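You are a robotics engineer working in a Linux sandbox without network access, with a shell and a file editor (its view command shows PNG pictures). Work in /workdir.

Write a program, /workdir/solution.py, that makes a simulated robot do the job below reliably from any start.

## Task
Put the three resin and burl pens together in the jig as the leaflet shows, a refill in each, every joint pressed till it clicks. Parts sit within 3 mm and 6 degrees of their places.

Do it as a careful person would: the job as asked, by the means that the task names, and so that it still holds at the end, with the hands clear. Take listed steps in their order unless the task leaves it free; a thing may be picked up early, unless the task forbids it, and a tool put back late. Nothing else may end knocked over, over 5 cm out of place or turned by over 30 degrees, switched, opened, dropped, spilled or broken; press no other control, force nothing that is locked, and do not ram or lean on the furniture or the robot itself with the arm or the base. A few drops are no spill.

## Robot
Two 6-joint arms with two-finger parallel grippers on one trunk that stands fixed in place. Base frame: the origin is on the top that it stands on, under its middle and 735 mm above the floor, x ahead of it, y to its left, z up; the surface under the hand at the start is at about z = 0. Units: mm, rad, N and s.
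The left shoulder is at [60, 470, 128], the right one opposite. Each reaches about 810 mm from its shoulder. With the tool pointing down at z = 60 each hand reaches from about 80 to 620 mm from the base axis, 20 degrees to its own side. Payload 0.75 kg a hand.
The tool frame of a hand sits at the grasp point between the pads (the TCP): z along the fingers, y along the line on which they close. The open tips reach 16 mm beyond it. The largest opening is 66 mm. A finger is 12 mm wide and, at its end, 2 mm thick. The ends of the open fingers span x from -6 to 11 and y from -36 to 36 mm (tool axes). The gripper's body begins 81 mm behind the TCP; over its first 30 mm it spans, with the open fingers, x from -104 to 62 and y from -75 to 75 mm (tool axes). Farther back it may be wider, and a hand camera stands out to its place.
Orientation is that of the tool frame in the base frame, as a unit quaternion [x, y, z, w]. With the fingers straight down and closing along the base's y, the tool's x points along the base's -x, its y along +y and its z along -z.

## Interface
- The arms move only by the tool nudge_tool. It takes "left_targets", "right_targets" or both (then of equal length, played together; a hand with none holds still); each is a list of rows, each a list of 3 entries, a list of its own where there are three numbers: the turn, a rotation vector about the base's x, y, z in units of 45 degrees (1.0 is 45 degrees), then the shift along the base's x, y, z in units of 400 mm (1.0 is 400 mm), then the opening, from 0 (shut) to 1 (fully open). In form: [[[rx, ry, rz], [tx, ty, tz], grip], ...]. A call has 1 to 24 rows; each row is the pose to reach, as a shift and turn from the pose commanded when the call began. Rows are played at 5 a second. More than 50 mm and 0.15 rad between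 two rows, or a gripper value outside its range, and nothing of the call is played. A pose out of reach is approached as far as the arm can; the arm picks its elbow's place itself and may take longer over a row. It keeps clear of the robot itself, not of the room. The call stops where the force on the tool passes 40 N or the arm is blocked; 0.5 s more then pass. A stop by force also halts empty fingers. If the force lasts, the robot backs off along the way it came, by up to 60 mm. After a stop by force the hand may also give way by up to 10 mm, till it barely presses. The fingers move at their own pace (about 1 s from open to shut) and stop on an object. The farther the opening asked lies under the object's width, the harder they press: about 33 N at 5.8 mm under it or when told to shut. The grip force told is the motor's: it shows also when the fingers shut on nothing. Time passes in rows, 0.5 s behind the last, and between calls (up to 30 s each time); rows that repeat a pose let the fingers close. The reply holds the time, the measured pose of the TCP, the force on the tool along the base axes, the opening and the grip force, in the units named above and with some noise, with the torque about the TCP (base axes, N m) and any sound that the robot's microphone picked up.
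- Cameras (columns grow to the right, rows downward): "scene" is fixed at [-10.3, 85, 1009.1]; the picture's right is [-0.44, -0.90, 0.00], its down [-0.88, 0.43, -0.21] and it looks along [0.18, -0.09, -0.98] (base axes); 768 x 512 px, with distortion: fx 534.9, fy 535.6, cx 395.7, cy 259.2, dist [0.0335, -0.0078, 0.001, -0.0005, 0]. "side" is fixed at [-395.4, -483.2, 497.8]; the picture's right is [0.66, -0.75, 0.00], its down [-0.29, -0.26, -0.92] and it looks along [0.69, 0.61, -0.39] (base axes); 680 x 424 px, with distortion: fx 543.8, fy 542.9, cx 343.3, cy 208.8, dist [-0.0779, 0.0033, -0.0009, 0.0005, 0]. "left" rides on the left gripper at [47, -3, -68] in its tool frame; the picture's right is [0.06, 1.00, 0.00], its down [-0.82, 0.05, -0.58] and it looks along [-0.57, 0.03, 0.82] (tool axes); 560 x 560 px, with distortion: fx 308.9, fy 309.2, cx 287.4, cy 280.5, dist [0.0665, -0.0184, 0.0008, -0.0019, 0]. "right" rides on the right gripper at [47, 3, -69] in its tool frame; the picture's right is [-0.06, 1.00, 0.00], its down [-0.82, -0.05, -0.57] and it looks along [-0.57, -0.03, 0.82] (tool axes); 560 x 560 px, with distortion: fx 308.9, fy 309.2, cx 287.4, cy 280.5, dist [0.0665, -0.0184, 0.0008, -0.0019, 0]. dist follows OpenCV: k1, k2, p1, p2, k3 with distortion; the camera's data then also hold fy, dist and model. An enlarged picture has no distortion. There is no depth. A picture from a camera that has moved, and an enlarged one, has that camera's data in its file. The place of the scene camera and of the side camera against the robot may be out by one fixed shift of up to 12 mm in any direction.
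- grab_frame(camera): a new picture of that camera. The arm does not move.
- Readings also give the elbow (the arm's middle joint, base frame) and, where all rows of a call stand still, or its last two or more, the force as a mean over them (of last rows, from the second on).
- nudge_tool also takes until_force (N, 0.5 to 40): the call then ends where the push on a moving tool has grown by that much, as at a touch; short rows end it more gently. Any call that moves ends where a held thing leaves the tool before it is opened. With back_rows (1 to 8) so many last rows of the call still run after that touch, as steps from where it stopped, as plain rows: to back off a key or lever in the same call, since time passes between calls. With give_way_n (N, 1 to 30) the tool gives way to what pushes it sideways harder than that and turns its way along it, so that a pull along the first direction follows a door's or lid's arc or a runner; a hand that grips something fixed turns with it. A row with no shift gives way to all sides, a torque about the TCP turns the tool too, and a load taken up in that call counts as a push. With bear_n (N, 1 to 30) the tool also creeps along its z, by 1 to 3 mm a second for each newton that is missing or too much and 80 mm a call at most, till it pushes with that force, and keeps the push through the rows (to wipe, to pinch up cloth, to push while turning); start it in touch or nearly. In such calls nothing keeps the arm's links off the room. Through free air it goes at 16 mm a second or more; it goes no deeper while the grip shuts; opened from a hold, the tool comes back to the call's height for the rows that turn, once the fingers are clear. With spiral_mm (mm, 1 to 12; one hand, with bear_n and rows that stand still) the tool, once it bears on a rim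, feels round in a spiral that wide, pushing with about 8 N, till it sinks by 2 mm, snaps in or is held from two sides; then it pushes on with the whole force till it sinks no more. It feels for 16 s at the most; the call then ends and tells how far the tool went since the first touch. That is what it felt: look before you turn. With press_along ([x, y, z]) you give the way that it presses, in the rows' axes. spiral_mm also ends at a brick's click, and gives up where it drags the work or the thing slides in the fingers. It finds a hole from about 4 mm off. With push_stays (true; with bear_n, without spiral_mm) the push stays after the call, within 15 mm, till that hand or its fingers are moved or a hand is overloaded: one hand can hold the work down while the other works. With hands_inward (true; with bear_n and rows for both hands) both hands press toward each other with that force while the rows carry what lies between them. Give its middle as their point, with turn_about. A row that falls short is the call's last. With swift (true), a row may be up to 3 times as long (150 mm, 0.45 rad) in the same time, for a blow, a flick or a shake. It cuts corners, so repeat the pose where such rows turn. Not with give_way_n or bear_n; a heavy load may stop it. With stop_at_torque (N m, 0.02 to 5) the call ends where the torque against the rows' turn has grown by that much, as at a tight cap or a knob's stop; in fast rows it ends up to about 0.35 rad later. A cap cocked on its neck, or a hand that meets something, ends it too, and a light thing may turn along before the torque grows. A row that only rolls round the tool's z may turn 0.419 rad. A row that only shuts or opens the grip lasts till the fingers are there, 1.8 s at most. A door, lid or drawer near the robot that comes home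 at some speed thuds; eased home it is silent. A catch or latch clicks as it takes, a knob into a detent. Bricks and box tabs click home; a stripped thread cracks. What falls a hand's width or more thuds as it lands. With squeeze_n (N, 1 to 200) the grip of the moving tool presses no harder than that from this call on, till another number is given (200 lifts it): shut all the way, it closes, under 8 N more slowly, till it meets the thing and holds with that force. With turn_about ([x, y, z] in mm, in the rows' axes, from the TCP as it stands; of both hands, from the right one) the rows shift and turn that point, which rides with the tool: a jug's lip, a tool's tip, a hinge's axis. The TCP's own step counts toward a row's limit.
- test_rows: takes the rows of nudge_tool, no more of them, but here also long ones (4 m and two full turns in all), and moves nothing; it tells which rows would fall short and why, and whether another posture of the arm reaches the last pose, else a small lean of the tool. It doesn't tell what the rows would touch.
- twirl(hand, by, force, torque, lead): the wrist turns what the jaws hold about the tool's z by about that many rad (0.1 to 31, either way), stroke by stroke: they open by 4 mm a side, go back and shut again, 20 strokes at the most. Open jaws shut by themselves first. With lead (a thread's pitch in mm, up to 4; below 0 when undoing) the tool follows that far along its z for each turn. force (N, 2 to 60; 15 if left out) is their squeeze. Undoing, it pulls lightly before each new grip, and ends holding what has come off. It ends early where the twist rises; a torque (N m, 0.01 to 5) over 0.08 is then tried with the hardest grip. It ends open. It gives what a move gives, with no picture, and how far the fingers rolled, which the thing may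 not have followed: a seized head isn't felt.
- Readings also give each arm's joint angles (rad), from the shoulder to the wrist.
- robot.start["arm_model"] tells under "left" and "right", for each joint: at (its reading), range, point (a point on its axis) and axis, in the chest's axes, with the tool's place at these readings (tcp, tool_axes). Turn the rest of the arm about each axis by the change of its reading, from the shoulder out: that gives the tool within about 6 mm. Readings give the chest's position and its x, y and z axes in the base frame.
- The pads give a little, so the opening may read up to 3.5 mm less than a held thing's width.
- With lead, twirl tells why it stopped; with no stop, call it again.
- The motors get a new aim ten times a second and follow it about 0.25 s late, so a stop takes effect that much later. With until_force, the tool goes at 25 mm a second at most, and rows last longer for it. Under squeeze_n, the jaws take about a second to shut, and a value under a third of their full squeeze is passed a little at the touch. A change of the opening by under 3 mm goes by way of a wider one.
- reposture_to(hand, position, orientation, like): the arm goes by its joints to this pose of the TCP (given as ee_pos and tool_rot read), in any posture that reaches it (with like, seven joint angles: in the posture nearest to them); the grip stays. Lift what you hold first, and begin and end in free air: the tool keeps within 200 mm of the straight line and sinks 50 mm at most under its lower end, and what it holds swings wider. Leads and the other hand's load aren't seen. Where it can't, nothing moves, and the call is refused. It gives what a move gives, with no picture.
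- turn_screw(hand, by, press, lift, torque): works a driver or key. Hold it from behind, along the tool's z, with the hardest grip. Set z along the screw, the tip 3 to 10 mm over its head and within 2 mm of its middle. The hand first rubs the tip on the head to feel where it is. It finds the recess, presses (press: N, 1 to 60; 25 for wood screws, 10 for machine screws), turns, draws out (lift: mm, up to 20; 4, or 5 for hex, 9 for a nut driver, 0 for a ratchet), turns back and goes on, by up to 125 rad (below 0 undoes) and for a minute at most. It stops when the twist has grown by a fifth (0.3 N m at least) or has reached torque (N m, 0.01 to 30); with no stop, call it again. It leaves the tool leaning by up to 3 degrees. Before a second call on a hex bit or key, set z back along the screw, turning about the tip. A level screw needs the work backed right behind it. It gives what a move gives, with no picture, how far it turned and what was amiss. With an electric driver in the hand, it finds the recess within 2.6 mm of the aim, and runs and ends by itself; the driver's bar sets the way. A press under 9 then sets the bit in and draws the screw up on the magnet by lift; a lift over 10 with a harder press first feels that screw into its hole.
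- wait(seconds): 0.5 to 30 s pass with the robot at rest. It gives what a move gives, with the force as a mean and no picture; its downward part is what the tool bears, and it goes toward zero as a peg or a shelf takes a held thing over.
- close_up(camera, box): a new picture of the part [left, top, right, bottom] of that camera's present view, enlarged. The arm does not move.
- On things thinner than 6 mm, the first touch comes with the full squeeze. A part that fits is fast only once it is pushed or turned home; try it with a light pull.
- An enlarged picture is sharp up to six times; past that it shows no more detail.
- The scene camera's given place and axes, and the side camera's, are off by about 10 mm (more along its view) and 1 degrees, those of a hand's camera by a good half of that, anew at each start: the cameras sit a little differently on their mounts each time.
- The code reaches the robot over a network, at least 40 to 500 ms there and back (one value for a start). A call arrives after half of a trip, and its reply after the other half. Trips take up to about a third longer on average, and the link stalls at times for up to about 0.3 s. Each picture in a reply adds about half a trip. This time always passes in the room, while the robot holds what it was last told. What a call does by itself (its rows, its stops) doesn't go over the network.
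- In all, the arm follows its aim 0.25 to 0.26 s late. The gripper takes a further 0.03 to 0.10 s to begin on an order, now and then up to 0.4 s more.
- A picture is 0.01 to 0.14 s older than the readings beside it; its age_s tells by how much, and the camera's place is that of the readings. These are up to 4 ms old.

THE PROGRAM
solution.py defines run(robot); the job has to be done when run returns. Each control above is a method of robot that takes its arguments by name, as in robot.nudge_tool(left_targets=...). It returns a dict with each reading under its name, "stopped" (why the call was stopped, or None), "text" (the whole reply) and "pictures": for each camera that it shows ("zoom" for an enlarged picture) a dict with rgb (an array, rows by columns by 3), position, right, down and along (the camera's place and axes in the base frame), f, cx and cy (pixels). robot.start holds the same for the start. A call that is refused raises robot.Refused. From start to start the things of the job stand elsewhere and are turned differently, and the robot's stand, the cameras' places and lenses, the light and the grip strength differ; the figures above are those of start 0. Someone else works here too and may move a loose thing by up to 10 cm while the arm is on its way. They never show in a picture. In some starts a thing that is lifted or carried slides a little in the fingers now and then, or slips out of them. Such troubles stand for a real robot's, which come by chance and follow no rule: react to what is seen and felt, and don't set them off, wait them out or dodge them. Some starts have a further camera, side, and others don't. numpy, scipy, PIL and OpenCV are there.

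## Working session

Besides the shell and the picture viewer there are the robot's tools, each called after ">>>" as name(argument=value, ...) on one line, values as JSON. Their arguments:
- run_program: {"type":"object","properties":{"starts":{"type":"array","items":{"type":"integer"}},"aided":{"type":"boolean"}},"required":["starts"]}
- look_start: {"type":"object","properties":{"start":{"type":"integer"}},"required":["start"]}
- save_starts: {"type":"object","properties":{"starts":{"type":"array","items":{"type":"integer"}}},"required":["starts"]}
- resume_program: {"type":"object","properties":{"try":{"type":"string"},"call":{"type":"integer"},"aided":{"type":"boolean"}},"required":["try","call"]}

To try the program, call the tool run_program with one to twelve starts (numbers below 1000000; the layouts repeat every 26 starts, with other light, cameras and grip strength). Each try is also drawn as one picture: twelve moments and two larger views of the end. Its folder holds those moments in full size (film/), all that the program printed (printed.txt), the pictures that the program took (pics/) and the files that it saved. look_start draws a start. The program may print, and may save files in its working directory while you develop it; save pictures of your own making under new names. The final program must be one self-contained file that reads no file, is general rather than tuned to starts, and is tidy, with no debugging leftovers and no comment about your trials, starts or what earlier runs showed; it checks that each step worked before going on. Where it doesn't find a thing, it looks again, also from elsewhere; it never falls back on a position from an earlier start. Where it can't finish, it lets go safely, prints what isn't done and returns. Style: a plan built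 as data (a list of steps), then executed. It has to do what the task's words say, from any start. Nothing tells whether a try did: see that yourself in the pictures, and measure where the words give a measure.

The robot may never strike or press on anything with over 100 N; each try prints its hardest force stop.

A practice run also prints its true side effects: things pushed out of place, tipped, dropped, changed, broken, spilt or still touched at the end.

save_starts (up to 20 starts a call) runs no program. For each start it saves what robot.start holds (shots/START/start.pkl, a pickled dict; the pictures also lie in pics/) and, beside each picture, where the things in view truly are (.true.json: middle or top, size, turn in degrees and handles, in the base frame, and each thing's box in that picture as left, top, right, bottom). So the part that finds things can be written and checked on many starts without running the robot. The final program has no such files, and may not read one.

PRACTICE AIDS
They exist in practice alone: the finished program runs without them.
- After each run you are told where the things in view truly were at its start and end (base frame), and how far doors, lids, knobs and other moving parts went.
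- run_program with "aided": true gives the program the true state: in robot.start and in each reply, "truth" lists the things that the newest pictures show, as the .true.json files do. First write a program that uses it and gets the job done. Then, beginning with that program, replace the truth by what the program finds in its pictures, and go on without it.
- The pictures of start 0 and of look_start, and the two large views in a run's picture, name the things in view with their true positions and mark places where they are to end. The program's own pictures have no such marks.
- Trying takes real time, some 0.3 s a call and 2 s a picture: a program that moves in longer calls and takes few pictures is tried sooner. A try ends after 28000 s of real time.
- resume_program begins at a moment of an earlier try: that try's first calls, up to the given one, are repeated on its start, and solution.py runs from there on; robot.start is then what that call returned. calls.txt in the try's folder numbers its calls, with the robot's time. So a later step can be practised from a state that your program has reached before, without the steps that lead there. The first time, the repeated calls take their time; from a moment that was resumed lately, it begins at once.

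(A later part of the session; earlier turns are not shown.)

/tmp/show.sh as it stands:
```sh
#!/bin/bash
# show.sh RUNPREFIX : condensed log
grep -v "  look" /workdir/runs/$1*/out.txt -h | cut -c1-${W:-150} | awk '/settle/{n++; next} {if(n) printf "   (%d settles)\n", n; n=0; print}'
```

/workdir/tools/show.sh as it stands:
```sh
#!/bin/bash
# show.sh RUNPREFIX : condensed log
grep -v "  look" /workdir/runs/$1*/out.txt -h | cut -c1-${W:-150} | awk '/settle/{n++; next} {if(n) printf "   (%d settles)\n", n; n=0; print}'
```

```bash
cd /workdir && cat src/l_work.py src/m_run.py
```

```text
# ------------------------------------------------------------------------------------ the work

PRESSES = (3, 6, 9, 12, 14, 16, 18, 20, 23, 26, 29)   # N
# Where a mouth is felt for: along the camera's view, in which it judges worst, and across it.
PROBES = ((0, 0), (1, 0), (-1, 0), (0, 0), (0, 1), (0, -1), (2, 0), (-2, 0))


class Handler:
    """Takes parts up and puts them down."""

    def __init__(self, bench):
        self.bench = bench

    def fetch(self, part, pen):
        """Get a part into a hand, in a hold that suits its seat."""
        planner = Planner(self.bench, part, pen)
        grip = planner.direct(part)
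        if grip is None:
            grip, rest = planner.relay()
            if grip is None:
                raise Trouble("no way to take it")
            self.take(part, grip)
            self.put_down(part, rest)
            grip = Planner(self.bench, part, pen).direct(part)
            if grip is None:
                raise Trouble("no way to take it")
        self.take(part, grip)

    def take(self, part, grip):
        bench, arm = self.bench, grip.arm
        note("take", str(part), arm.side, getattr(grip, "what", None), "roll", grip.roll, "cost", round(grip.cost, 2))  # DEV

        def tool():
            return tool_for(part.pose, grip.hold, grip.roll)

        arm.grip(grip.opening)
        _, picture = bench.view(part.middle, 190, heading_of(tool()), [arm], sight=BEFORE, tilt=10)
        bench.confirm(part, picture, 3)
        bench.travel(arm, advanced(tool(), -HOVER))
        bench.confirm(part, arm.close_up(part.surface()), 1.5)
        self.grasp(part, grip)
        arm.line(shifted(arm.tool, part.pose[:3, 2] * rise(part) if part.racked else UP * rise(part)), 2.5, free=False)
        part.racked = False

    def grasp(self, part, grip):
        """From just before a part, reach round it and shut the fingers."""
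        bench, arm = self.bench, grip.arm
        tool = tool_for(part.pose, grip.hold, grip.roll)
        arm.line(advanced(tool, -3), 3)
        arm.line(tool, 1)
        arm.settle(tool, aside=0.9)
        hold = inverse(arm.tool) @ rolled(part.pose, grip.roll)
        pinch = carry(inverse(hold), PINCH)[2]
        arm.grip(0)
        note("width", arm.width, "hold error", step_between(grip.hold, hold)[3:])  # DEV
        if not -4.5 < arm.width - 2 * part.kind.shape.radius_at(pinch) < 2 or arm.width < 2:
            arm.grip(grip.opening)
            arm.line(advanced(arm.tool, -HOVER))
            raise Trouble("the grip missed")
        bench.held, bench.holder = part, arm
        bench.hold = shifted(hold, (0, -carry(hold, UP * pinch)[1], 0))

    def let_go(self):
        """Open the fingers round the held part, which stays where it is, and draw the hand back."""
        bench = self.bench
        arm, part = bench.holder, bench.held
        part.pose = arm.tool @ bench.hold
        arm.grip(2 * part.kind.shape.radius + RELEASE)
        bench.held = bench.holder = None
        arm.line(advanced(arm.tool, -HOVER), 3)
        arm.command = None

    def put_down(self, part, rest):
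        bench, arm = self.bench, self.bench.holder
        bench.view(rest.frame[:3, 3], 190, heading_of(tool_for(rest.frame, bench.hold, rest.roll)), [arm], sight=ASIDE)
        bench.measure_hold(arm.close_up(carry(arm.tool @ bench.hold, part.kind.shape.surface())), 3)
        tool = tool_for(rest.frame, bench.hold, rest.roll)
        bench.travel(arm, shifted(tool, UP * 20))
        arm.line(shifted(tool, UP * 3), 2)
        arm.inch(arm.lift_step(tool[2, 3] - 1.5 - arm.tool[2, 3]))
        self.let_go()
        part.pose = rest.frame


class Fitter(Handler):
    """Puts the part that a hand holds into its seat."""

    def __init__(self, bench, pen):
        super().__init__(bench)
        self.pen, self.arm, self.part, self.kind = pen, bench.holder, bench.held, bench.held.kind
        self.base = next((part for part in bench.pen(pen)[::-1] if part.kind is not REFILL), None)
        self.roll = 0

    @property
    def upright(self):
        return self.bench.upright(self.kind, self.pen)

    @property
    def seat(self):
        """Where the part belongs in its pen, as that leans now."""
        frame = advanced(self.base.pose, self.kind.seat - self.base.kind.seat) if self.base else self.upright
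        return frame_along(frame[:3, 3], frame[:3, 2], self.bench.jig[:3, 0])

    @property
    def end(self):
        """The part's lower end, in the tool's frame."""
        return self.bench.hold[:3, 3]

    def tool(self, seat, height):
        return tool_for(advanced(seat, height), self.bench.hold, self.roll)

    def offset(self, seat):
        """Where the part's lower end is, as seen from a seat."""
        return carry(inverse(seat), carry(self.arm.tool, self.end))

    def points(self, high=999.0):
        return carry(self.arm.tool @ self.bench.hold, self.kind.shape.surface(high=high))

    def fit(self):
        self.approach()
        self.arm.clicked = False
        for mouth in sorted({self.kind.entry, self.kind.tight} - {0}, reverse=True):
            for probe in PROBES:
                self.aim(mouth, probe)
                if self.press() if mouth == self.kind.tight else self.enter():
                    break
                self.raise_to(mouth + 5)
            else:
                raise Trouble("it does not go in")
        self.part.fitted = True
        if self.kind is REFILL:
            self.let_sink()
        else:
            self.straighten()

    def raise_to(self, height):
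        for _ in range(3):
            if self.offset(self.seat)[2] < height - 2:
                self.arm.inch(self.arm.lift_step(height + 1 - self.offset(self.seat)[2]))

    def choose_roll(self):
        obstacles = self.bench.obstacles(but=self.bench.pen(self.pen))
        cost, self.roll = best_roll(self.arm, self.kind, self.seat, self.bench.hold, obstacles)
        note("put", "roll", self.roll, "cost", round(cost, 2))  # DEV
        return cost < math.inf

    def approach(self):
        """Look at the jig, the pen and the held part, and go over the seat."""
        bench, arm = self.bench, self.arm
        self.choose_roll()
        _, picture = bench.view(carry(self.seat, UP * self.kind.entry), 230 if self.kind is REFILL else 190,
                                heading_of(self.tool(self.seat, 0)), [arm], sight=ASIDE, tilt=12)
        if not bench.measure_hold(arm.close_up(self.points()), 2.5):
            raise Trouble("it sits badly in the fingers")
        bench.screen(picture, bench.jig[:3, 3])
        if not bench.find_jig(picture) and not self.base:
            raise Trouble("the jig is not where it was")
        if self.base and not bench.measure(self.base, arm.close_up(self.base.surface()), 1.5):
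            raise Trouble("its pen is not as it was")
        if not self.choose_roll():
            raise Trouble("it sits badly in the fingers")
        tilt = 180 - lean(bench.hold)
        bench.travel(arm, self.tool(self.seat, self.kind.entry + np.interp(tilt, (10, 45), (24, 12))))

    def look(self, wander):
        """Measure the held part and the pen under it in one picture."""
        bench = self.bench
        mouth = self.base.surface() if self.base else carry(self.seat, UP * self.kind.entry) + 12 * np.eye(3)
        picture = self.arm.close_up(np.vstack([self.points(45), mouth]))
        if not bench.measure_hold(picture, wander):
            raise Trouble("it slid in the fingers")
        if self.base:
            bench.measure(self.base, picture, wander)

    def aim(self, mouth, probe):
        """Bring the part's lower end just over a mouth of the pen."""
        def tool(height):
            return shifted(self.tool(self.seat, mouth + height), aside)

        along, across = probe
        aside = turn(UP * math.radians(heading_of(self.arm.tool))) @ (along - 0.7 * (self.kind is REFILL), across, 0)
        self.look(1.0)
        if self.offset(self.seat)[2] > mouth + 13:
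            self.arm.line(tool(10), 2)
        if self.offset(self.seat)[2] > mouth + 7:
            self.arm.settle(tool(5), self.end, 2.0, 2.5)
            self.look(0.5)
        self.arm.settle(tool(3.5), self.end, 0.7, 2.2)

    def sink(self, mouth, depth):
        """Lower the part into a mouth in steps too short to push hard.  Returns how deep it got."""
        def deep():
            return mouth - self.offset(self.seat)[2]

        stalls = 0
        while deep() < depth and stalls < (3 if deep() > 2 else 2 if deep() < -1 else 1):
            before = max(deep(), 0)
            self.arm.inch(self.arm.lift_step(deep() - min(before + 7, depth + 4) - 2 * stalls))
            note("dip", self.offset(self.seat) - UP * mouth)  # DEV
            stalls = stalls + 1 if deep() < before + 1.5 else 0
        return deep()

    def enter(self):
        """Lower the part where it goes without force.  Tells whether it went in."""
        arm, kind = self.arm, self.kind
        depth = 20 if kind is REFILL else 6
        if self.sink(kind.entry, depth) < 0.7 * depth:
            return False
        if kind is NIB:
            arm.line(self.tool(self.upright, 2), 2, free=False)
            arm.settle(self.tool(self.upright, 2), self.end, 1.0, 1.8)
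            arm.inch(arm.lift_step(-1 - self.offset(self.seat)[2]))
        return True

    def press(self):
        """Push the part along the pen with more and more force.  Tells whether it clicked."""
        arm, extra = self.arm, np.zeros(6)

        def bear(seat, force):
            miss = arm.bear(self.tool(seat, self.offset(seat)[2]), self.end, -force * seat[:3, 2], extra)
            note("bear", force, self.offset(seat), "pinch", carry(inverse(seat), carry(arm.tool, PINCH))[:2], miss * 1e3, arm.width)  # DEV
            extra[:] = extra + 0.3 * miss if force > 5 else 0

        if self.sink(self.kind.tight, 0.1) < -2.5:
            return False
        for force in PRESSES:
            height = self.offset(self.seat)[2]
            if height < -7 or (force > 12 and height > self.kind.tight - 3):
                break
            bear(self.seat, force)
            if arm.clicked:
                for more in (force + 3, max(force + 3, 12), 6):
                    bear(self.upright, more)
                break
        extra[:] = 0
        bear(self.upright if arm.clicked else self.seat, 0)
        return arm.clicked

    def let_sink(self):
        """Let the refill slide down the pen, and see that it gets to the bottom."""
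        bench, arm, part = self.bench, self.arm, self.part
        self.let_go()
        bench.view(carry(self.seat, UP * 90), 190, heading_of(arm.tool), [arm], sight=BEFORE, tilt=36)
        picture = arm.close_up(np.vstack([self.base.surface(), part.surface()]))
        bench.measure(self.base, picture, 1.5)
        for height in range(0, 70, 5):
            part.pose = advanced(self.seat, height)
            if is_blue(picture, part.pose) and bench.measure(part, picture, 1.5):
                break
        else:
            raise Trouble("it is not in its pen")
        note("refill at", carry(inverse(self.seat), part.pose[:3, 3]))  # DEV
        if carry(inverse(self.seat), part.pose[:3, 3])[2] > 3:
            raise Trouble("it has not sunk")

    def straighten(self):
        """Let go with the pen upright; take it again as long as it leans."""
        bench, arm, part = self.bench, self.arm, self.part
        top = UP * self.kind.shape.length
        grip = Grip(0, arm, bench.hold, self.roll, 2 * self.kind.shape.radius + RELEASE)
        for attempt in range(4):
            if attempt:
                self.grasp(part, grip)
            arm.settle(self.tool(self.upright, self.offset(self.upright)[2]), aside=0.7 if self.kind is CAP else 1.2, upward=2.5)
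            self.let_go()
            part.pose = self.upright
            if not bench.measure(part, arm.close_up(part.surface()), 1.5):
                raise Trouble("it is not in its seat")
            off = carry(inverse(self.upright), carry(part.pose, top)) - top
            note("stands", off)  # DEV
            if np.linalg.norm(off[:2]) < (1.4 if self.kind is CAP else 2.5):
                break


# ------------------------------------------------------------------------------------ the plan

PLAN = [(kind, pen) for kind in (NIB, LONG, BAND, REFILL, SHORT, CAP) for pen in PENS]


def work(bench):
    for kind, pen in PLAN:
        part = bench.part(kind, pen)
        for _ in range(4):
            if part.fitted:
                break
            note("checkpoint", bench, str(part))  # DEV
            try:
                if bench.held is None:
                    if part.pose is None:
                        bench.sweep([part], part.last)
                    Handler(bench).fetch(part, pen)
                    note("checkpoint", bench, str(part) + " held")  # DEV
                Fitter(bench, pen).fit()
            except Trouble as trouble:
                print("TROUBLE", part, trouble)
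                if part.pose is not None or not kind.resin:
                    note("checkpoint", bench, "trouble")  # DEV
                    return
        if not part.fitted:
            return
    for arm in bench.arms:
        bench.park(arm)


def run(robot):
    if "STATE" in globals():  # DEV
        return work(thaw(STATE, robot, {}))  # DEV
    bench = Bench(robot)
    bench.survey()
    work(bench)
```

View /workdir/view/m.png

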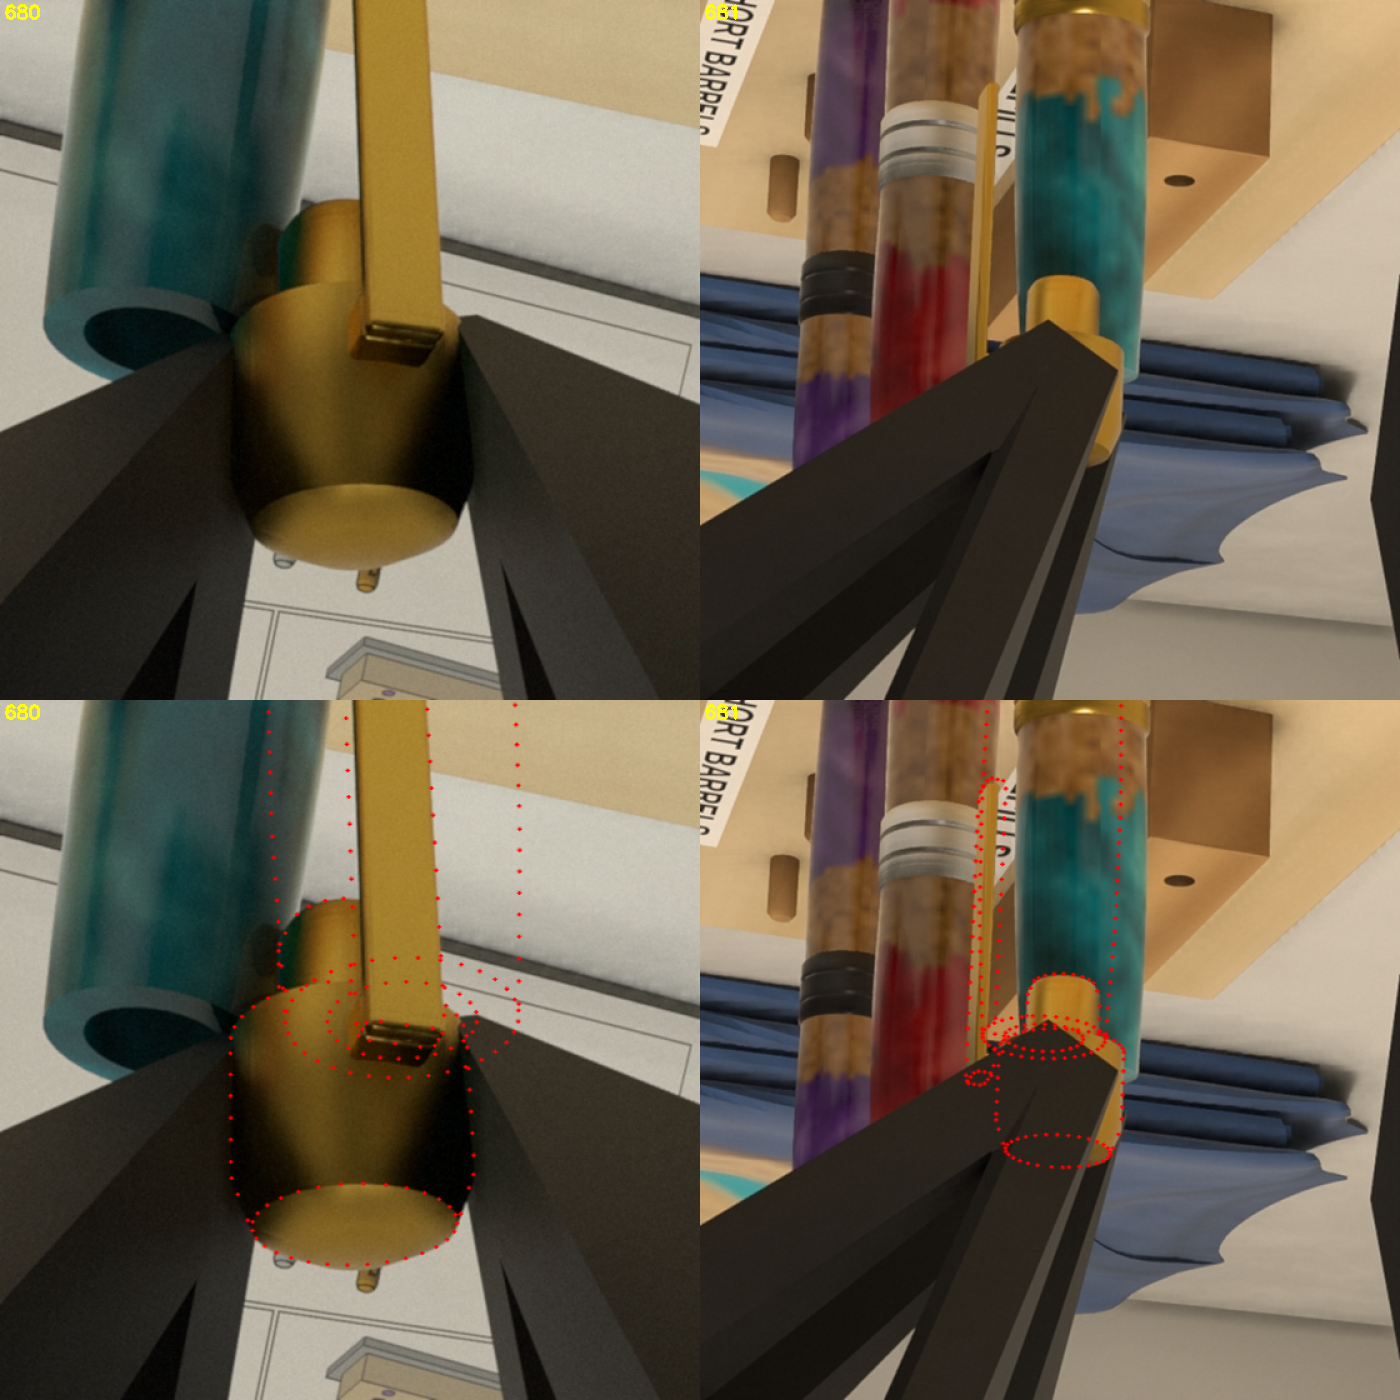

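```bash
cd /workdir && cat src/j_bench.py src/k_plan.py
```

```text
# ------------------------------------------------------------------------------------ the bench

PENS = {"teal": "gold", "red": "silver", "purple": "black"}   # resin and metal, as in the leaflet
NO_LOAD = np.zeros((0, 3))
# Lines of sight in the tool's axes: between open fingers, before their tips, and past a load.
BETWEEN, BEFORE, ASIDE = (-0.5, 0.0, 1.0), (-0.24, 0.0, 1.0), (-0.16, 0.3, 1.0)


class Bench:
    """What is known of the things on the bench, and the looking that keeps it true."""

    def __init__(self, robot):
        self.robot = robot
        self.arms = [Arm(robot, side) for side in ("left", "right")]
        self.parked = []
        self.jig = pose()
        self.leaflet = None
        self.stations = {}      # the y of each pen's hole in the jig
        self.parts = [Part(kind, colour) for kind in (LONG, SHORT) for colour in PENS]
        self.held = None        # the part in a hand
        self.holder = None      # that hand's arm
        self.hold = None        # the part's pose in the tool's frame

    def placed(self, but=()):
        return [part for part in self.parts
                if part.pose is not None and part is not self.held and part not in but]

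    def part(self, kind, pen):
        colour = pen if kind.resin or kind is REFILL else PENS[pen]
        return next(part for part in self.parts if part.kind is kind and part.colour == colour)

    def upright(self, kind, pen):
        """Where a part belongs, with its pen standing straight."""
        return self.jig @ pose((HOLE_X, self.stations[pen], kind.seat))

    def pen(self, pen):
        """The parts that are in a pen so far, from the lowest on."""
        return [part for part in (self.part(kind, pen) for kind in (NIB, LONG, BAND, REFILL, SHORT, CAP))
                if part.fitted]

    # Moving about

    def obstacles(self, but=()):
        blocks = [block((-900, -1500, -50), (900, 1500, 0))]
        blocks += [block(low, high) for low, high, _ in (BOARD, *RACKS)]
        blocks += [block(low, high, self.jig) for low, high, _ in JIG]
        blocks += [column(pose((x, y, 0)), radius, top) for x, y, radius, top in PEGS + POSTS]
        for part in self.placed(but):
            blocks.append(column(part.pose, part.kind.shape.radius, part.kind.shape.length))
            if part.kind.shape.clip:
                blocks.append(block(*part.kind.shape.clip[:2], part.pose))
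        for side in (1, -1):
            edge = max([CLUTTER_FROM] + [side * part.middle[1] + 25 for part in self.placed()])
            blocks.append(block((-130, side * (edge + 200) - 200, 0), (400, side * (edge + 200) + 200, CLUTTER_TOP)))
        if self.leaflet is None:
            blocks.append(block((0, -400, -150), (305, 400, 0), leaflet_pose(160, 0, 0)))
        else:
            blocks.append(block((0, -210, -150), (305, 210, 0), self.leaflet))
        stand = self.arms[0].calibration.origin()
        blocks += [column(stand, 56, 90), column(stand, 24, 700)]
        for arm in self.arms:
            foot = arm.calibration.origin() @ pose((*arm.linkage.shoulder[:2], 0))
            blocks += [column(foot, 105, 22), column(foot, 68, 150)]
        return Obstacles(blocks)

    def load(self, arm):
        return carry(self.hold, self.held.kind.shape.surface()[::3]) if arm is self.holder else NO_LOAD

    def travel(self, arm, tool):
        """Take an arm to a pose, with the other one out of the way."""
        for other in self.arms:
            if other is not arm:
                self.park(other)
        goal = arm.angles(tool)
        if goal is None:
            raise Trouble(f"out of the {arm.side} arm's reach")
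        self.parked = [other for other in self.parked if other is not arm]
        arm.follow(route(arm, goal, self.obstacles(), self.load(arm)))

    def park(self, arm):
        if arm not in self.parked:
            goal = PARKED * (1 if arm.side == "left" else -1, 1, 1, 1, 1, 1)
            arm.follow(route(arm, goal, self.obstacles(), self.load(arm)))
            self.parked.append(arm)

    def vantage(self, point, distance, heading, arms, sight=BETWEEN, tilt=0):
        """An arm and a pose from which its camera sees a point, about along a heading."""
        obstacles, options = self.obstacles(), []
        for arm in arms:
            for swing in (0, 15, -15, 30, -30, 50, -50, 75, -75):
                for more in (0, 12, -12, 24, -24, 36):
                    for side in (1, -1):
                        tool = hand_pose((0, 0, 0), heading + swing, tilt + more)
                        seen = arm.calibration.mount()[:3, 3] + distance * unit(np.multiply(sight, (1, side, 1)))
                        tool = shifted(tool, point - carry(tool, seen))
                        q = arm.angles(tool)
                        if q is not None and arm.linkage.slack(q) > 0.1:
                            options.append((abs(swing) + 1.5 * abs(more) + 10 * (arm in self.parked), arm, tool, q))
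        for _, arm, tool, q in sorted(options, key=lambda option: option[0]):
            if obstacles.gaps(arm, q, arm.opening, self.load(arm)).min() > 15:
                return arm, tool
        raise Trouble("no place to look from")

    def view(self, point, distance, heading, arms, **options):
        """Go and look at a point.  Returns the arm and its picture."""
        arm, tool = self.vantage(np.asarray(point, float), distance, heading, arms, **options)
        self.travel(arm, tool)
        return arm, arm.look()

    # Looking

    def screen(self, picture, point, but=()):
        """Hide in the picture the known parts that are nearer to its camera than a point."""
        eye = picture.pose[:3, 3]
        surfaces = [part.surface() for part in self.placed(but)]
        if self.held and self.held not in but:
            surfaces.append(carry(self.holder.tool @ self.hold, self.held.kind.shape.surface()))
        for surface in surfaces:
            if (np.linalg.norm(surface.mean(0) - eye) < np.linalg.norm(point - eye)
                    and carry(inverse(picture.pose), surface)[:, 2].min() > 20):
                picture.hide(picture.project(surface), picture.focal[0] / 300)

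    def find_bench(self):
        """Tell the arms roughly where the board is: by a fixed camera, else by their own."""
        def pictures():
            yield from (Picture(self.robot.start["pictures"][name]) for name in ("scene", "side")
                        if name in self.robot.start["pictures"])
            for arm in self.arms:
                arm.line(shifted(arm.tool, (-130, 0, 90)), 20)
            yield Picture(self.robot.grab_frame(camera="scene")["pictures"]["scene"])
            yield from (arm.picture() for arm in self.arms)

        for picture in pictures():
            board = find_board(picture)
            if board is not None:
                for arm in self.arms:
                    arm.calibration.base = inverse(board)
                return
        raise Trouble("the board is not in sight")

    def find_jig(self, picture, wander=2.0):
        """Measure the jig again, if the picture shows it; the pens go with it."""
        yaws = np.arange(-3, 3.1) * 5 if wander > 10 else [0]
        match = locate(picture, jig_outline, self.jig, spread((0.15, 0.15, wander / 2), (wander, wander, 0.5)),
                       [rolled(self.jig, yaw) for yaw in yaws], worth=50)
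        note("fit", picture, "jig", match.pose, match, np.degrees(match.pose[1, 0]).round(1))  # DEV
        if match.share < 0.45 or match.found < (60 if wander > 10 else 25):
            return False
        change = level(match.pose) @ inverse(self.jig)
        self.jig = level(match.pose)
        for part in self.parts:
            if part.fitted:
                part.pose = change @ part.pose
        return True

    def measure(self, part, picture, wander):
        """Measure a resting part again.  Tells whether it is still about where it was."""
        kind, floor = part.kind, -99.0
        if part.fitted:
            trust = spread((1.2 * wander, 1.2 * wander, 4 if kind is CAP else 0.1), (0.8, 0.8, 0.4 * wander),
                           (0, 0, HOLE_FLOOR - kind.seat))
            if kind is REFILL:
                trust = spread((0.2, 0.2, 0.1), (0.4, 0.4, 3))
            floor = floor if kind.resin else kind.entry
        elif part.racked and kind is REFILL:
            trust = spread((1.5, 1.5, 0.1), (0.4, 0.4, 0.3), (0, 0, kind.rack[3] / 2))
            floor = kind.rack[3]
        elif part.racked:
            trust = spread((1.5, 1.5, 4 if kind is CAP else 0.1), (wander, wander, 0.5))
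            floor = kind.rack[3]
        else:
            trust = rest_trust(kind, part.lying, wander)
        self.screen(picture, part.middle, [part] + [other for other in self.parts if other.fitted and
                                                    np.linalg.norm((other.middle - part.middle)[:2]) < 20])
        match = locate(picture, lambda eye: kind.shape.outline(eye, floor), part.pose, trust)
        note("fit", picture, str(part), match.pose, match, "moved", carry(match.pose, (0, 0, kind.shape.length)) - carry(part.pose, (0, 0, kind.shape.length)))  # DEV
        if match.share < 0.4 or match.found < 15 or (kind is REFILL and not is_blue(picture, match.pose)):
            return False
        part.pose = match.pose
        return True

    def confirm(self, part, picture, wander):
        """Measure a part that is to be taken; it counts as missing if it is not there."""
        if not self.measure(part, picture, wander) or (part.kind.resin and resin_overlap(
                picture, resin_mask(picture, part.colour), part.kind, part.pose) < 0.15):
            part.last, part.pose = part.middle, None
            raise Trouble("it is not where it was")

    def measure_hold(self, picture, slip):
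        """Measure how the held part sits in the fingers, if it may have slid by so many millimetres."""
        kind, tool = self.held.kind, self.holder.tool
        axes = frame_along((0, 0, 0), UP, np.cross(self.hold[1, :3], UP))[:3, :3]
        trust = spread((0.7, 2 * slip, 3 * slip if kind is CAP else 0.1), (0.6 * slip, 0.4, slip),
                       carry(inverse(self.hold), PINCH), axes)
        match = locate(picture, kind.shape.outline, tool @ self.hold, trust)
        change = step_between(self.hold, inverse(tool) @ match.pose)  # DEV
        note("fit", picture, "held " + str(self.held), match.pose, match, "change", np.degrees(change[:3]), change[3:])  # DEV
        if match.share < 0.4 or match.found < 15:
            return False
        self.hold = inverse(tool) @ match.pose
        return True

    def survey(self):
        """Find the jig, the leaflet and every part, and tell their colours."""
        self.find_bench()
        slots = {(kind, y): pose((kind.rack[0], kind.rack[1] * y, kind.rack[2]))
                 for kind in (NIB, BAND, CAP, REFILL) for y in RACK_Y}
        racked = {slot: Part(slot[0], "", frame, racked=True) for slot, frame in slots.items()}
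        self.parts += racked.values()
        colours = {key: [] for key in (*slots, *STATION_Y)}
        leaflets = []

        def study(picture):
            leaflets.append(find_leaflet(picture))
            best = max(leaflets, key=lambda match: match.found * match.share)
            if best.share > 0.5 and best.found > 70:
                self.leaflet = best.pose
            jig_shows = self.find_jig(picture, 2.0 if any(colours[y] for y in STATION_Y) else 15.0)
            ring = 3 * turn(UP * math.pi / 4)[:, 0] * [(1, 1, 0), (1, -1, 0), (-1, 1, 0), (-1, -1, 0)]
            for key, found in colours.items():
                if key in slots:
                    found.append(colour_of(picture, carry(slots[key], key[0].shape.surface(
                        key[0].pinches[0] - 3, key[0].pinches[0] + 1) * (0.6, 0.6, 1))))
                elif jig_shows:
                    found.append(colour_of(picture, carry(self.jig, ring + (DOT_X, key, JIG_TOP))))
                found[:] = [colour for colour in found if colour is not None]
            return self.leaflet is not None and all(colours.values())

        self.sweep([part for part in self.parts if part.pose is None], (0, -400, 0), study)
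        if not all(colours.values()):
            raise Trouble("the jig or a rack is not in sight")
        colour = {key: np.median(found, axis=0) for key, found in colours.items()}
        note("colours", {(key if key in STATION_Y else (key[0].name, key[1])): c.round() for key, c in colour.items()})  # DEV
        self.stations = dict(zip(PENS, max(permutations(STATION_Y), key=lambda order: sum(
            min(0.1, tint(colour[y], resin)) for y, resin in zip(order, PENS)))))
        for kind in (NIB, BAND, CAP):
            gold = min(RACK_Y, key=lambda y: chroma(colour[kind, y])[1] - np.log(colour[kind, y].mean()) / 4)
            black, silver = sorted(set(RACK_Y) - {gold}, key=lambda y: colour[kind, y].mean())
            for y, metal in ((gold, "gold"), (silver, "silver"), (black, "black")):
                racked[kind, y].colour = metal
        for y, resin in zip(RACK_Y, PENS):
            racked[REFILL, y].colour = resin

    def sweep(self, missing, near, study=lambda picture: True):
        """Look over the work area, beginning near a point, until the missing parts are found."""
        doubt = {part: 0.0 for part in missing}
        rounds = [([(-10, y, 18) for y in (-330, -110, 110, 330)], 0),
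                  ([(x, y, 18) for x in (-130, 90) for y in (-300, -100, 100, 300)], None),
                  ([(x, y, 18) for x in (-100, 100) for y in (-380, -200, 0, 200, 380)], 0)]
        for points, heading in rounds:
            for point in sorted(points, key=lambda point: np.linalg.norm(np.subtract(point, near))):
                try:
                    arm, picture = self.view(point, 330 if heading == 0 else 260,
                                             -70 * np.sign(point[1]) if heading is None else heading, self.arms)
                except Trouble as trouble:
                    note("no view", point, trouble)  # DEV
                    continue
                if arm.calibrated:
                    studied = study(picture)
                    self.spot(arm, picture, doubt)
                    if studied and min(doubt.values(), default=1) > (0.72 if points is rounds[0][0] else 0.55):
                        return
        for part, score in doubt.items():
            if score < 0.45:
                part.pose = None

    def spot(self, arm, picture, scores):
        """Look closely at whatever in the picture may be one of the parts that are sought."""
        for colour in {part.colour for part in scores}:
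            sought = [part for part in scores if part.colour == colour]
            known = [part for part in self.placed() if scores.get(part, 1) > 0.72]
            for pixel in self.candidates(picture, sought[0], known):
                if all(scores[part] > 0.72 for part in sought):
                    break
                point = picture.on_level(pixel, 30)[0]
                zoom = arm.close_up(point + 48 * np.vstack([np.eye(3), -np.eye(3)]))
                self.screen(zoom, point, [part for part in self.parts if part not in known])
                kinds = (LONG, SHORT) if sought[0].kind.resin else {part.kind for part in sought}
                score, frame, kind = max(((*recognise(zoom, zoom.project(point), kind, colour), kind)
                                          for kind in kinds), key=lambda scored: scored[0])
                note("spot", colour, kind.name, round(score, 2), point, frame if frame is None else (Part(kind, colour, frame).middle, round(lean(frame))))  # DEV
                if frame is not None: zoom.entry["fits"].append((f"{colour} {kind.name}", frame)); zoom.entry["score"] = score  # DEV
                for part in sought:
                    if part.kind is kind and score > max(scores[part], 0.35):
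                        scores[part], part.pose = score, frame

    def candidates(self, picture, part, known):
        """Pixels where something has a part's colour and is none of the known things."""
        mask = resin_mask(picture, part.colour)
        for other in known:
            if other.colour == part.colour and other.kind.resin:
                mask &= 1 - picture.patch(picture.project(other.surface()), 3)
        for y in STATION_Y:
            dot = np.array([(DOT_X + dx, y + dy, JIG_TOP) for dx in (-6, 6) for dy in (-6, 6)])
            mask &= 1 - picture.patch(picture.project(carry(self.jig, dot)), 2)
        pixels = []
        for pixel in blobs(mask, 25):
            point = picture.on_level(pixel, 30)[0]
            printed = self.leaflet is not None and (carry(inverse(self.leaflet), point) * (1, 1, 1))[2] < 4 \
                and abs(carry(inverse(self.leaflet), point)[1]) < 205
            if (np.all((point[:2] > WORK_AREA[0]) & (point[:2] < WORK_AREA[1])) and not printed
                    and np.linalg.norm(point - picture.pose[:3, 3]) < 520):
                pixels.append(pixel)
        return pixels[:4]


# ------------------------------------------------------------------------------------ choosing grips

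HOVER = 28.0     # how far the tool stands back for its last look at a part
RELEASE = 12.0   # how much wider than a part the fingers open to let it go


@dataclass
class Grip:
    cost: float
    arm: Arm
    hold: np.ndarray   # the part's pose in the tool's frame
    roll: float        # about the part's axis, as it rests
    opening: float


def hold_at(pinch, tilt):
    """A part held at a height, the tool tilted against its axis with the camera toward its lower end."""
    return pose(PINCH) @ inverse(hand_pose(UP * pinch, 0, tilt))


def tool_for(frame, hold, roll):
    return rolled(frame, roll) @ inverse(hold)


def rise(part):
    """How far a part is lifted straight up before it travels."""
    return 14 + (0 if not part.racked else 26 if part.kind is CAP else part.kind.rack[3])


def strain(arm, tools, opening, obstacles):
    """How awkward these poses are for an arm; infinite where it can't take them or would touch."""
    costs = []
    for tool in tools:
        q = arm.angles(tool)
        if q is None or arm.linkage.slack(q) < 0.04:
            return math.inf
        gaps = obstacles.gaps(arm, q, opening)
        if gaps.min() < 0.3:
            return math.inf
        costs.append(5 * max(0, 0.3 - arm.linkage.slack(q)) + 4 * max(0, 0.85 - q[2])
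                     + (np.maximum(1 - gaps / 9, 0) ** 2 + 2 * np.maximum(1 - gaps / 3, 0) ** 2).sum())
    return max(costs)


def best_grip(arm, part, hold, obstacles):
    """The easiest way to take a resting part in a given hold."""
    if part.lying:
        rolls = [180 if hold[2, 0] > 0 else 0]
    else:
        rolls = [0] if part.kind is CAP else range(-180, 180, 15)
    best = Grip(math.inf, arm, hold, 0, 0)
    for roll in rolls:
        tool = tool_for(part.pose, hold, roll)
        tools = [tool, advanced(tool, -HOVER), shifted(tool, UP * rise(part))]
        for room, cost in ((13, 0), (7, 0.8)):
            opening = 2 * part.kind.shape.radius + room
            cost += max(strain(arm, tools, opening, obstacles),
                        strain(arm, tools[:1], opening - room, obstacles)) + 0.15 * abs(arm.linkage.angles(
                inverse(arm.calibration.origin()) @ tool)[5] if arm.angles(tool) is not None else 0)
            if cost < best.cost:
                best = Grip(cost, arm, hold, roll, opening)
    return best


def best_roll(arm, kind, seat, hold, obstacles):
    """(cost, roll) of the easiest way to put a held part into its seat."""
    options = []
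    for roll in [0] if kind is CAP else range(-180, 180, 10):
        tool = tool_for(seat, hold, roll)
        tools = [tool, shifted(tool, UP * (kind.entry + 12)), advanced(tool, -HOVER)]
        outward = unit((tool[:3, 3] - carry(arm.calibration.origin(), arm.linkage.shoulder)) * (1, 1, 0))
        askew = 0.8 * (tool[:3, 1] @ outward) ** 2 + 0.3 * max(0, tool[:3, 0] @ outward)
        options.append((strain(arm, tools, 2 * kind.shape.radius + RELEASE, obstacles) + askew, roll))
    return min(options)


class Planner:
    """Chooses the arm and the hold by which a part gets into its pen."""

    def __init__(self, bench, part, pen):
        self.bench, self.part, self.kind = bench, part, part.kind
        self.seat = bench.upright(part.kind, pen)
        self.round_part = bench.obstacles(but=[part])
        self.round_seat = bench.obstacles(but=[part, *bench.pen(pen)])
        self.seat_costs = {}

    def direct(self, part):
        """The best grip by which the part, resting so, can go straight into its seat, or None."""
        best = Grip(math.inf, None, None, 0, 0)
        for (rank, pinch), tilt, twist, arm in product(
                enumerate(self.kind.pinches), (52, 60, 68, 75) if part.lying else (0, 12, 24, 36, 48, 60),
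                (0, -13, 13, -26, 26) if self.kind is CAP else (0,), self.bench.arms):
            cost = 0.4 * rank + tilt / 25 + abs(twist) / 60 + 0.1 * (arm in self.bench.parked)
            if cost >= best.cost or pinch * math.sin(math.radians(tilt)) > 42:
                continue
            hold, key = rolled(hold_at(pinch, tilt), -twist), (pinch, tilt, twist, arm.side)
            if key not in self.seat_costs:
                self.seat_costs[key] = best_roll(arm, self.kind, self.seat, hold, self.round_seat)[0]
            cost += self.seat_costs[key]
            if cost < best.cost:
                grip = best_grip(arm, part, hold, self.round_part)
                grip.cost += cost
                grip.what = (pinch, tilt, twist)  # DEV
                best = min(best, grip, key=lambda option: option.cost)
        return best if best.cost < math.inf else None

    def relay(self):
        """A grip, and the tool's pose for putting the part down where it can be taken better."""
        part, shape = self.part, self.kind.shape
        tilts = [side * tilt for side in (1, -1) for tilt in (90, 105, 75, 120, 60)] if part.lying else (0, 24, 48)
        grips = [best_grip(arm, part, hold_at(pinch, tilt), self.round_part)
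                 for pinch, tilt, arm in product(self.kind.pinches, tilts, self.bench.arms)]
        options = [(grip.cost + rest.cost, grip, rest) for grip in sorted(grips, key=lambda grip: grip.cost)[:4]
                   if grip.cost < math.inf for rest in self.rests(grip.arm, grip.hold, part.lying)]
        return min(options, key=lambda option: option[0])[1:] if options else (None, None)

    def rests(self, arm, hold, lying):
        """Free places where a part in this hold can be put down, and taken again for its seat."""
        shape = self.kind.shape
        for x, y in product((-160, 75, 105), range(-300, 301, 60)):
            ground = grounds((x, y, 0))[0]
            frames = ([lying_pose(shape, (x, y, ground + shape.radius), heading) for heading in range(0, 360, 30)]
                      if lying else [pose((x, y, ground))])
            for frame in frames:
                resting = Part(self.kind, self.part.colour, frame)
                if np.sort(self.round_part.distances(resting.surface()).min(1))[2] < 22:
                    continue
                put = best_grip(arm, resting, hold, self.round_part)
                again = self.direct(resting) if put.cost < 3 else None
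                if again:
                    yield Rest(put.cost + again.cost, frame, put.roll)


@dataclass
class Rest:
    cost: float
    frame: np.ndarray
    roll: float
```

```bash
cd /workdir && cat exp/c1.py; tools/show.sh 036 | tail -80; cat tools/dev.py
```

```text
def run(robot):
    bench = thaw(STATE, robot, {})
    f = Fitter(bench, "teal"); arm = f.arm; f.approach()
    other = [a for a in bench.arms if a is not arm][0]
    mouth = carry(f.seat, UP * 8)
    a2, tool = bench.vantage(mouth, 270, heading_of(arm.tool) - 100, [other], tilt=45)
    other.follow(route(other, other.angles(tool), bench.obstacles(), NO_LOAD)); bench.parked = []; other.look()
    box = mouth + 18 * np.vstack([np.eye(3), -np.eye(3)])
    for probe in PROBES:
        f.aim(8, probe); f.sink(8, 0.1)
        for force in (3, 6, 9):
            arm.bear(f.tool(f.seat, f.offset(f.seat)[2]), f.end, -force * UP); print('B', force, f.offset(f.seat), CALLS[0])
        if f.offset(f.seat)[2] < 4: break
        arm.bear(f.tool(f.seat, f.offset(f.seat)[2]), f.end, 0 * UP); f.raise_to(13)
    for a in (arm, other):
        p = a.close_up(box); p.entry['fits'] += [("held gold clip cap", arm.tool @ bench.hold), ("teal short barrel", f.base.pose)]; print(CALLS[0])
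    note("checkpoint", bench, "pressed")
   put roll 0 cost 0.38
   fit 626 held gold clip cap 51/64 [-18.   -6.9 256.4] axis [10.5  4.9] change [-0.2  0.   0.3] [-0.4 -0.2 -0.3]
   fit 626 jig 23/30 [0.1 0.3 0. ] axis [0. 0.] 0.0
   fit 627 teal short barrel 108/129 [-18.9  62.6 131.3] axis [ 0.1 -0.2] moved [0.  0.4 0.1]
   put roll 0 cost 0.39
   fit 632 held gold clip cap 60/93 [-17.6  62.3 189.2] axis [ 0.1 -0.1] change [-0.1 -0.  -0.8] [ 0.1  0.  -0.1]
   fit 632 teal short barrel 100/129 [-18.5  62.1 131.1] axis [0.2 0. ] moved [ 0.4 -0.4 -0.3]
   (2 settles)
   fit 635 held gold clip cap 68/94 [-18.1  63.2 178.7] axis [0.3 0.3] change [ 0.  -0.  -0.1] [-0. -0. -0.]
   fit 635 teal short barrel 94/121 [-18.7  62.4 131.2] axis [0.4 0.1] moved [-0.   0.4  0.1]
   (2 settles)
   dip [-0.2  0.9  0.4]
B 3 [0.9 0.1 7.3] 638
B 6 [ 0.8 -0.3  7.1] 639
B 9 [ 0.4 -0.5  7.2] 640
   fit 643 held gold clip cap 59/95 [-18.7  62.9 177.1] axis [ 0.2 -0.2] change [-0.3 -0.1  1.2] [ 0.1 -0.1 -0. ]
   fit 643 teal short barrel 89/116 [-19.5  63.9 131.1] axis [-0.1  1.3] moved [-1.1  2.4 -0.1]
   (2 settles)
   dip [ 1.8  1.4 -0.2]
B 3 [ 2.4 -3.3  7.4] 646
B 6 [ 2.1 -3.3  7.2] 647
B 9 [ 3.1 -3.5  7.1] 648
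   fit 651 held gold clip cap 71/94 [-17.8  63.8 177. ] axis [-0.1  0.5] change [0.2 0.  2.3] [-0.  0.  0.]
   fit 651 teal short barrel 34/118 [-18.4  61.3 131.2] axis [0.4 0.7] moved [ 1.4 -3.   0.1]
   (4 settles)
   dip [-0.4 -0.9  0.6]
B 3 [ 2.3 -3.2  7.6] 656
B 6 [ 2.3 -2.3  7.4] 657
B 9 [ 3.2 -2.6  7.2] 658
   fit 661 held gold clip cap 71/94 [-17.3  63.  179.3] axis [-0.3  0.7] change [-0.  -0.   0.2] [ 0. -0.  0.]
   fit 661 teal short barrel 29/121 [-16.6  60.8 131.2] axis [ 1.4 -0.4] moved [ 3.9 -4.4  0.1]
   (5 settles)
   dip [0.1 0.8 0. ]
B 3 [ 0.1 -1.7  7.5] 667
B 6 [ 0.9 -1.8  7. ] 668
B 9 [ 1.3 -2.5  6.7] 669
   fit 673 held gold clip cap 64/95 [-19.4  65.4 177.1] axis [-0.2  0.6] change [-0.   0.   1.2] [0.1 0.  0.2]
   fit 673 teal short barrel 28/121 [-16.1  59.2 131.3] axis [ 1.5 -1.3] moved [ 4.5 -6.6  0.2]
   (3 settles)
   dip [ 0.3  1.9 -2.6]
B 3 [ 0.6 -2.4  0.9] 677
B 6 [ 3.  -1.5  0.2] 678
B 9 [ 3.1 -3.  -0.2] 679
680
681
== checkpoint 681 pressed cpu 2


# ---- development hooks
import pickle, time
np.set_printoptions(suppress=True, linewidth=250, precision=1)
LOG = []
CALLS = [0]
def extra(r): return [x for x in r['text'].split('\n') if not x.startswith(('time','left_','right_','chest','left joints','right joints'))]
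def note(kind, *a):
    if kind == 'play':
        arm, r, batch = a
        LOG.append(dict(kind='move', hand=arm.side, call=CALLS[0], cmd=batch[-1], q=arm.q, text=r['text'], width=arm.width, tool=arm.tool))
        if extra(r) or r['stopped']: print('   ! call', CALLS[0], extra(r), r['stopped'])
    elif kind == 'picture':
        arm, p, box = a
        p.entry = dict(kind='pic', hand=arm.side, call=CALLS[0], q=arm.q, pose=p.pose, told=p.told, tool=arm.tool, width=arm.width, box=box, mount=arm.calibration.mount(), fits=[], balance=arm.balance); LOG.append(p.entry)
    elif kind == 'look':
        arm, p, m, e = a
        p.entry.update(balance=arm.balance, pose=p.pose, tool=arm.tool, mount=arm.calibration.mount())
        print(f'   look {CALLS[0]} {arm.side} {m.found}/{m.expected}', np.round(np.degrees(e[:3]), 1), np.round(e[3:], 1))
    elif kind == 'fit':
        p, name, T, m = a[:4]
        if hasattr(p, 'entry'): p.entry['fits'].append((name, T))
        print(f'   fit {CALLS[0]} {name} {m.found}/{m.expected}', T[:3, 3], 'axis', np.degrees(T[:2, 2]), *a[4:])
    elif kind == 'learn':
        LOG.append(dict(kind='learn', hand=a[0].side, call=CALLS[0], q=a[0].q, direction=a[1], trailed=a[2], moved=a[3], predicted=a[4], start=a[5]))
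    elif kind == 'settle':
        print('   settle', CALLS[0], a[0])
    elif kind == 'checkpoint':
        checkpoint(*a)
    else:
        print('  ', kind, *a)
def freeze(o, seen):
    if isinstance(o, Counted): return ('@robot',)
    if isinstance(o, Kind): return ('@kind', o.name)
    if type(o).__name__ in globals() and isinstance(globals()[type(o).__name__], type) and hasattr(o, '__dict__') and not isinstance(o, np.ndarray):
        if id(o) in seen: return ('@ref', id(o))
        seen.add(id(o))
        return ('@obj', type(o).__name__, id(o), {k: freeze(v, seen) for k, v in o.__dict__.items() if not (isinstance(o, Picture) and k in ('rgb', 'smooth', 'hidden', 'entry', 'edge_maps'))})
    if isinstance(o, dict): return {k: freeze(v, seen) for k, v in o.items()}
    if isinstance(o, list): return [freeze(v, seen) for v in o]
    if isinstance(o, tuple): return ('@tuple', [freeze(v, seen) for v in o])
    return o
def thaw(o, robot, made):
    if isinstance(o, tuple):
        if o[0] == '@robot': return robot
        if o[0] == '@kind': return next(k for k in (NIB, LONG, BAND, REFILL, SHORT, CAP) if k.name == o[1])
        if o[0] == '@ref': return made[o[1]]
        if o[0] == '@tuple': return tuple(thaw(v, robot, made) for v in o[1])
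        x = made[o[2]] = object.__new__(globals()[o[1]]); x.__dict__.update({k: thaw(v, robot, made) for k, v in o[3].items()}); return x
    if isinstance(o, dict): return {k: thaw(v, robot, made) for k, v in o.items()}
    if isinstance(o, list): return [thaw(v, robot, made) for v in o]
    return o
def checkpoint(bench, tag=''):
    pickle.dump(freeze(bench, set()), open(f'state_{CALLS[0]:04d}.pkl', 'wb')); print('== checkpoint', CALLS[0], tag, 'cpu', round(time.process_time()))
class Counted:
    def __init__(s, robot): s.robot = robot; s.start = robot.start; s.Refused = robot.Refused
    def __getattr__(s, name):
        def call(**kw):
            CALLS[0] += 1
            return getattr(s.robot, name)(**kw)
        return call
_run = run
def run(robot):
    import sys, traceback, io
    out, sys.stdout = sys.stdout, open('out.txt', 'w')
    try: _run(Counted(robot))
    except Exception: traceback.print_exc(file=sys.stdout)
    finally:
        sys.stdout.close(); sys.stdout = out; pickle.dump(LOG, open('log.pkl', 'wb'))
        lines = open('out.txt').read().splitlines()
        print('\n'.join([l for l in lines if not l.startswith((' ', '=='))][-12:]))
```

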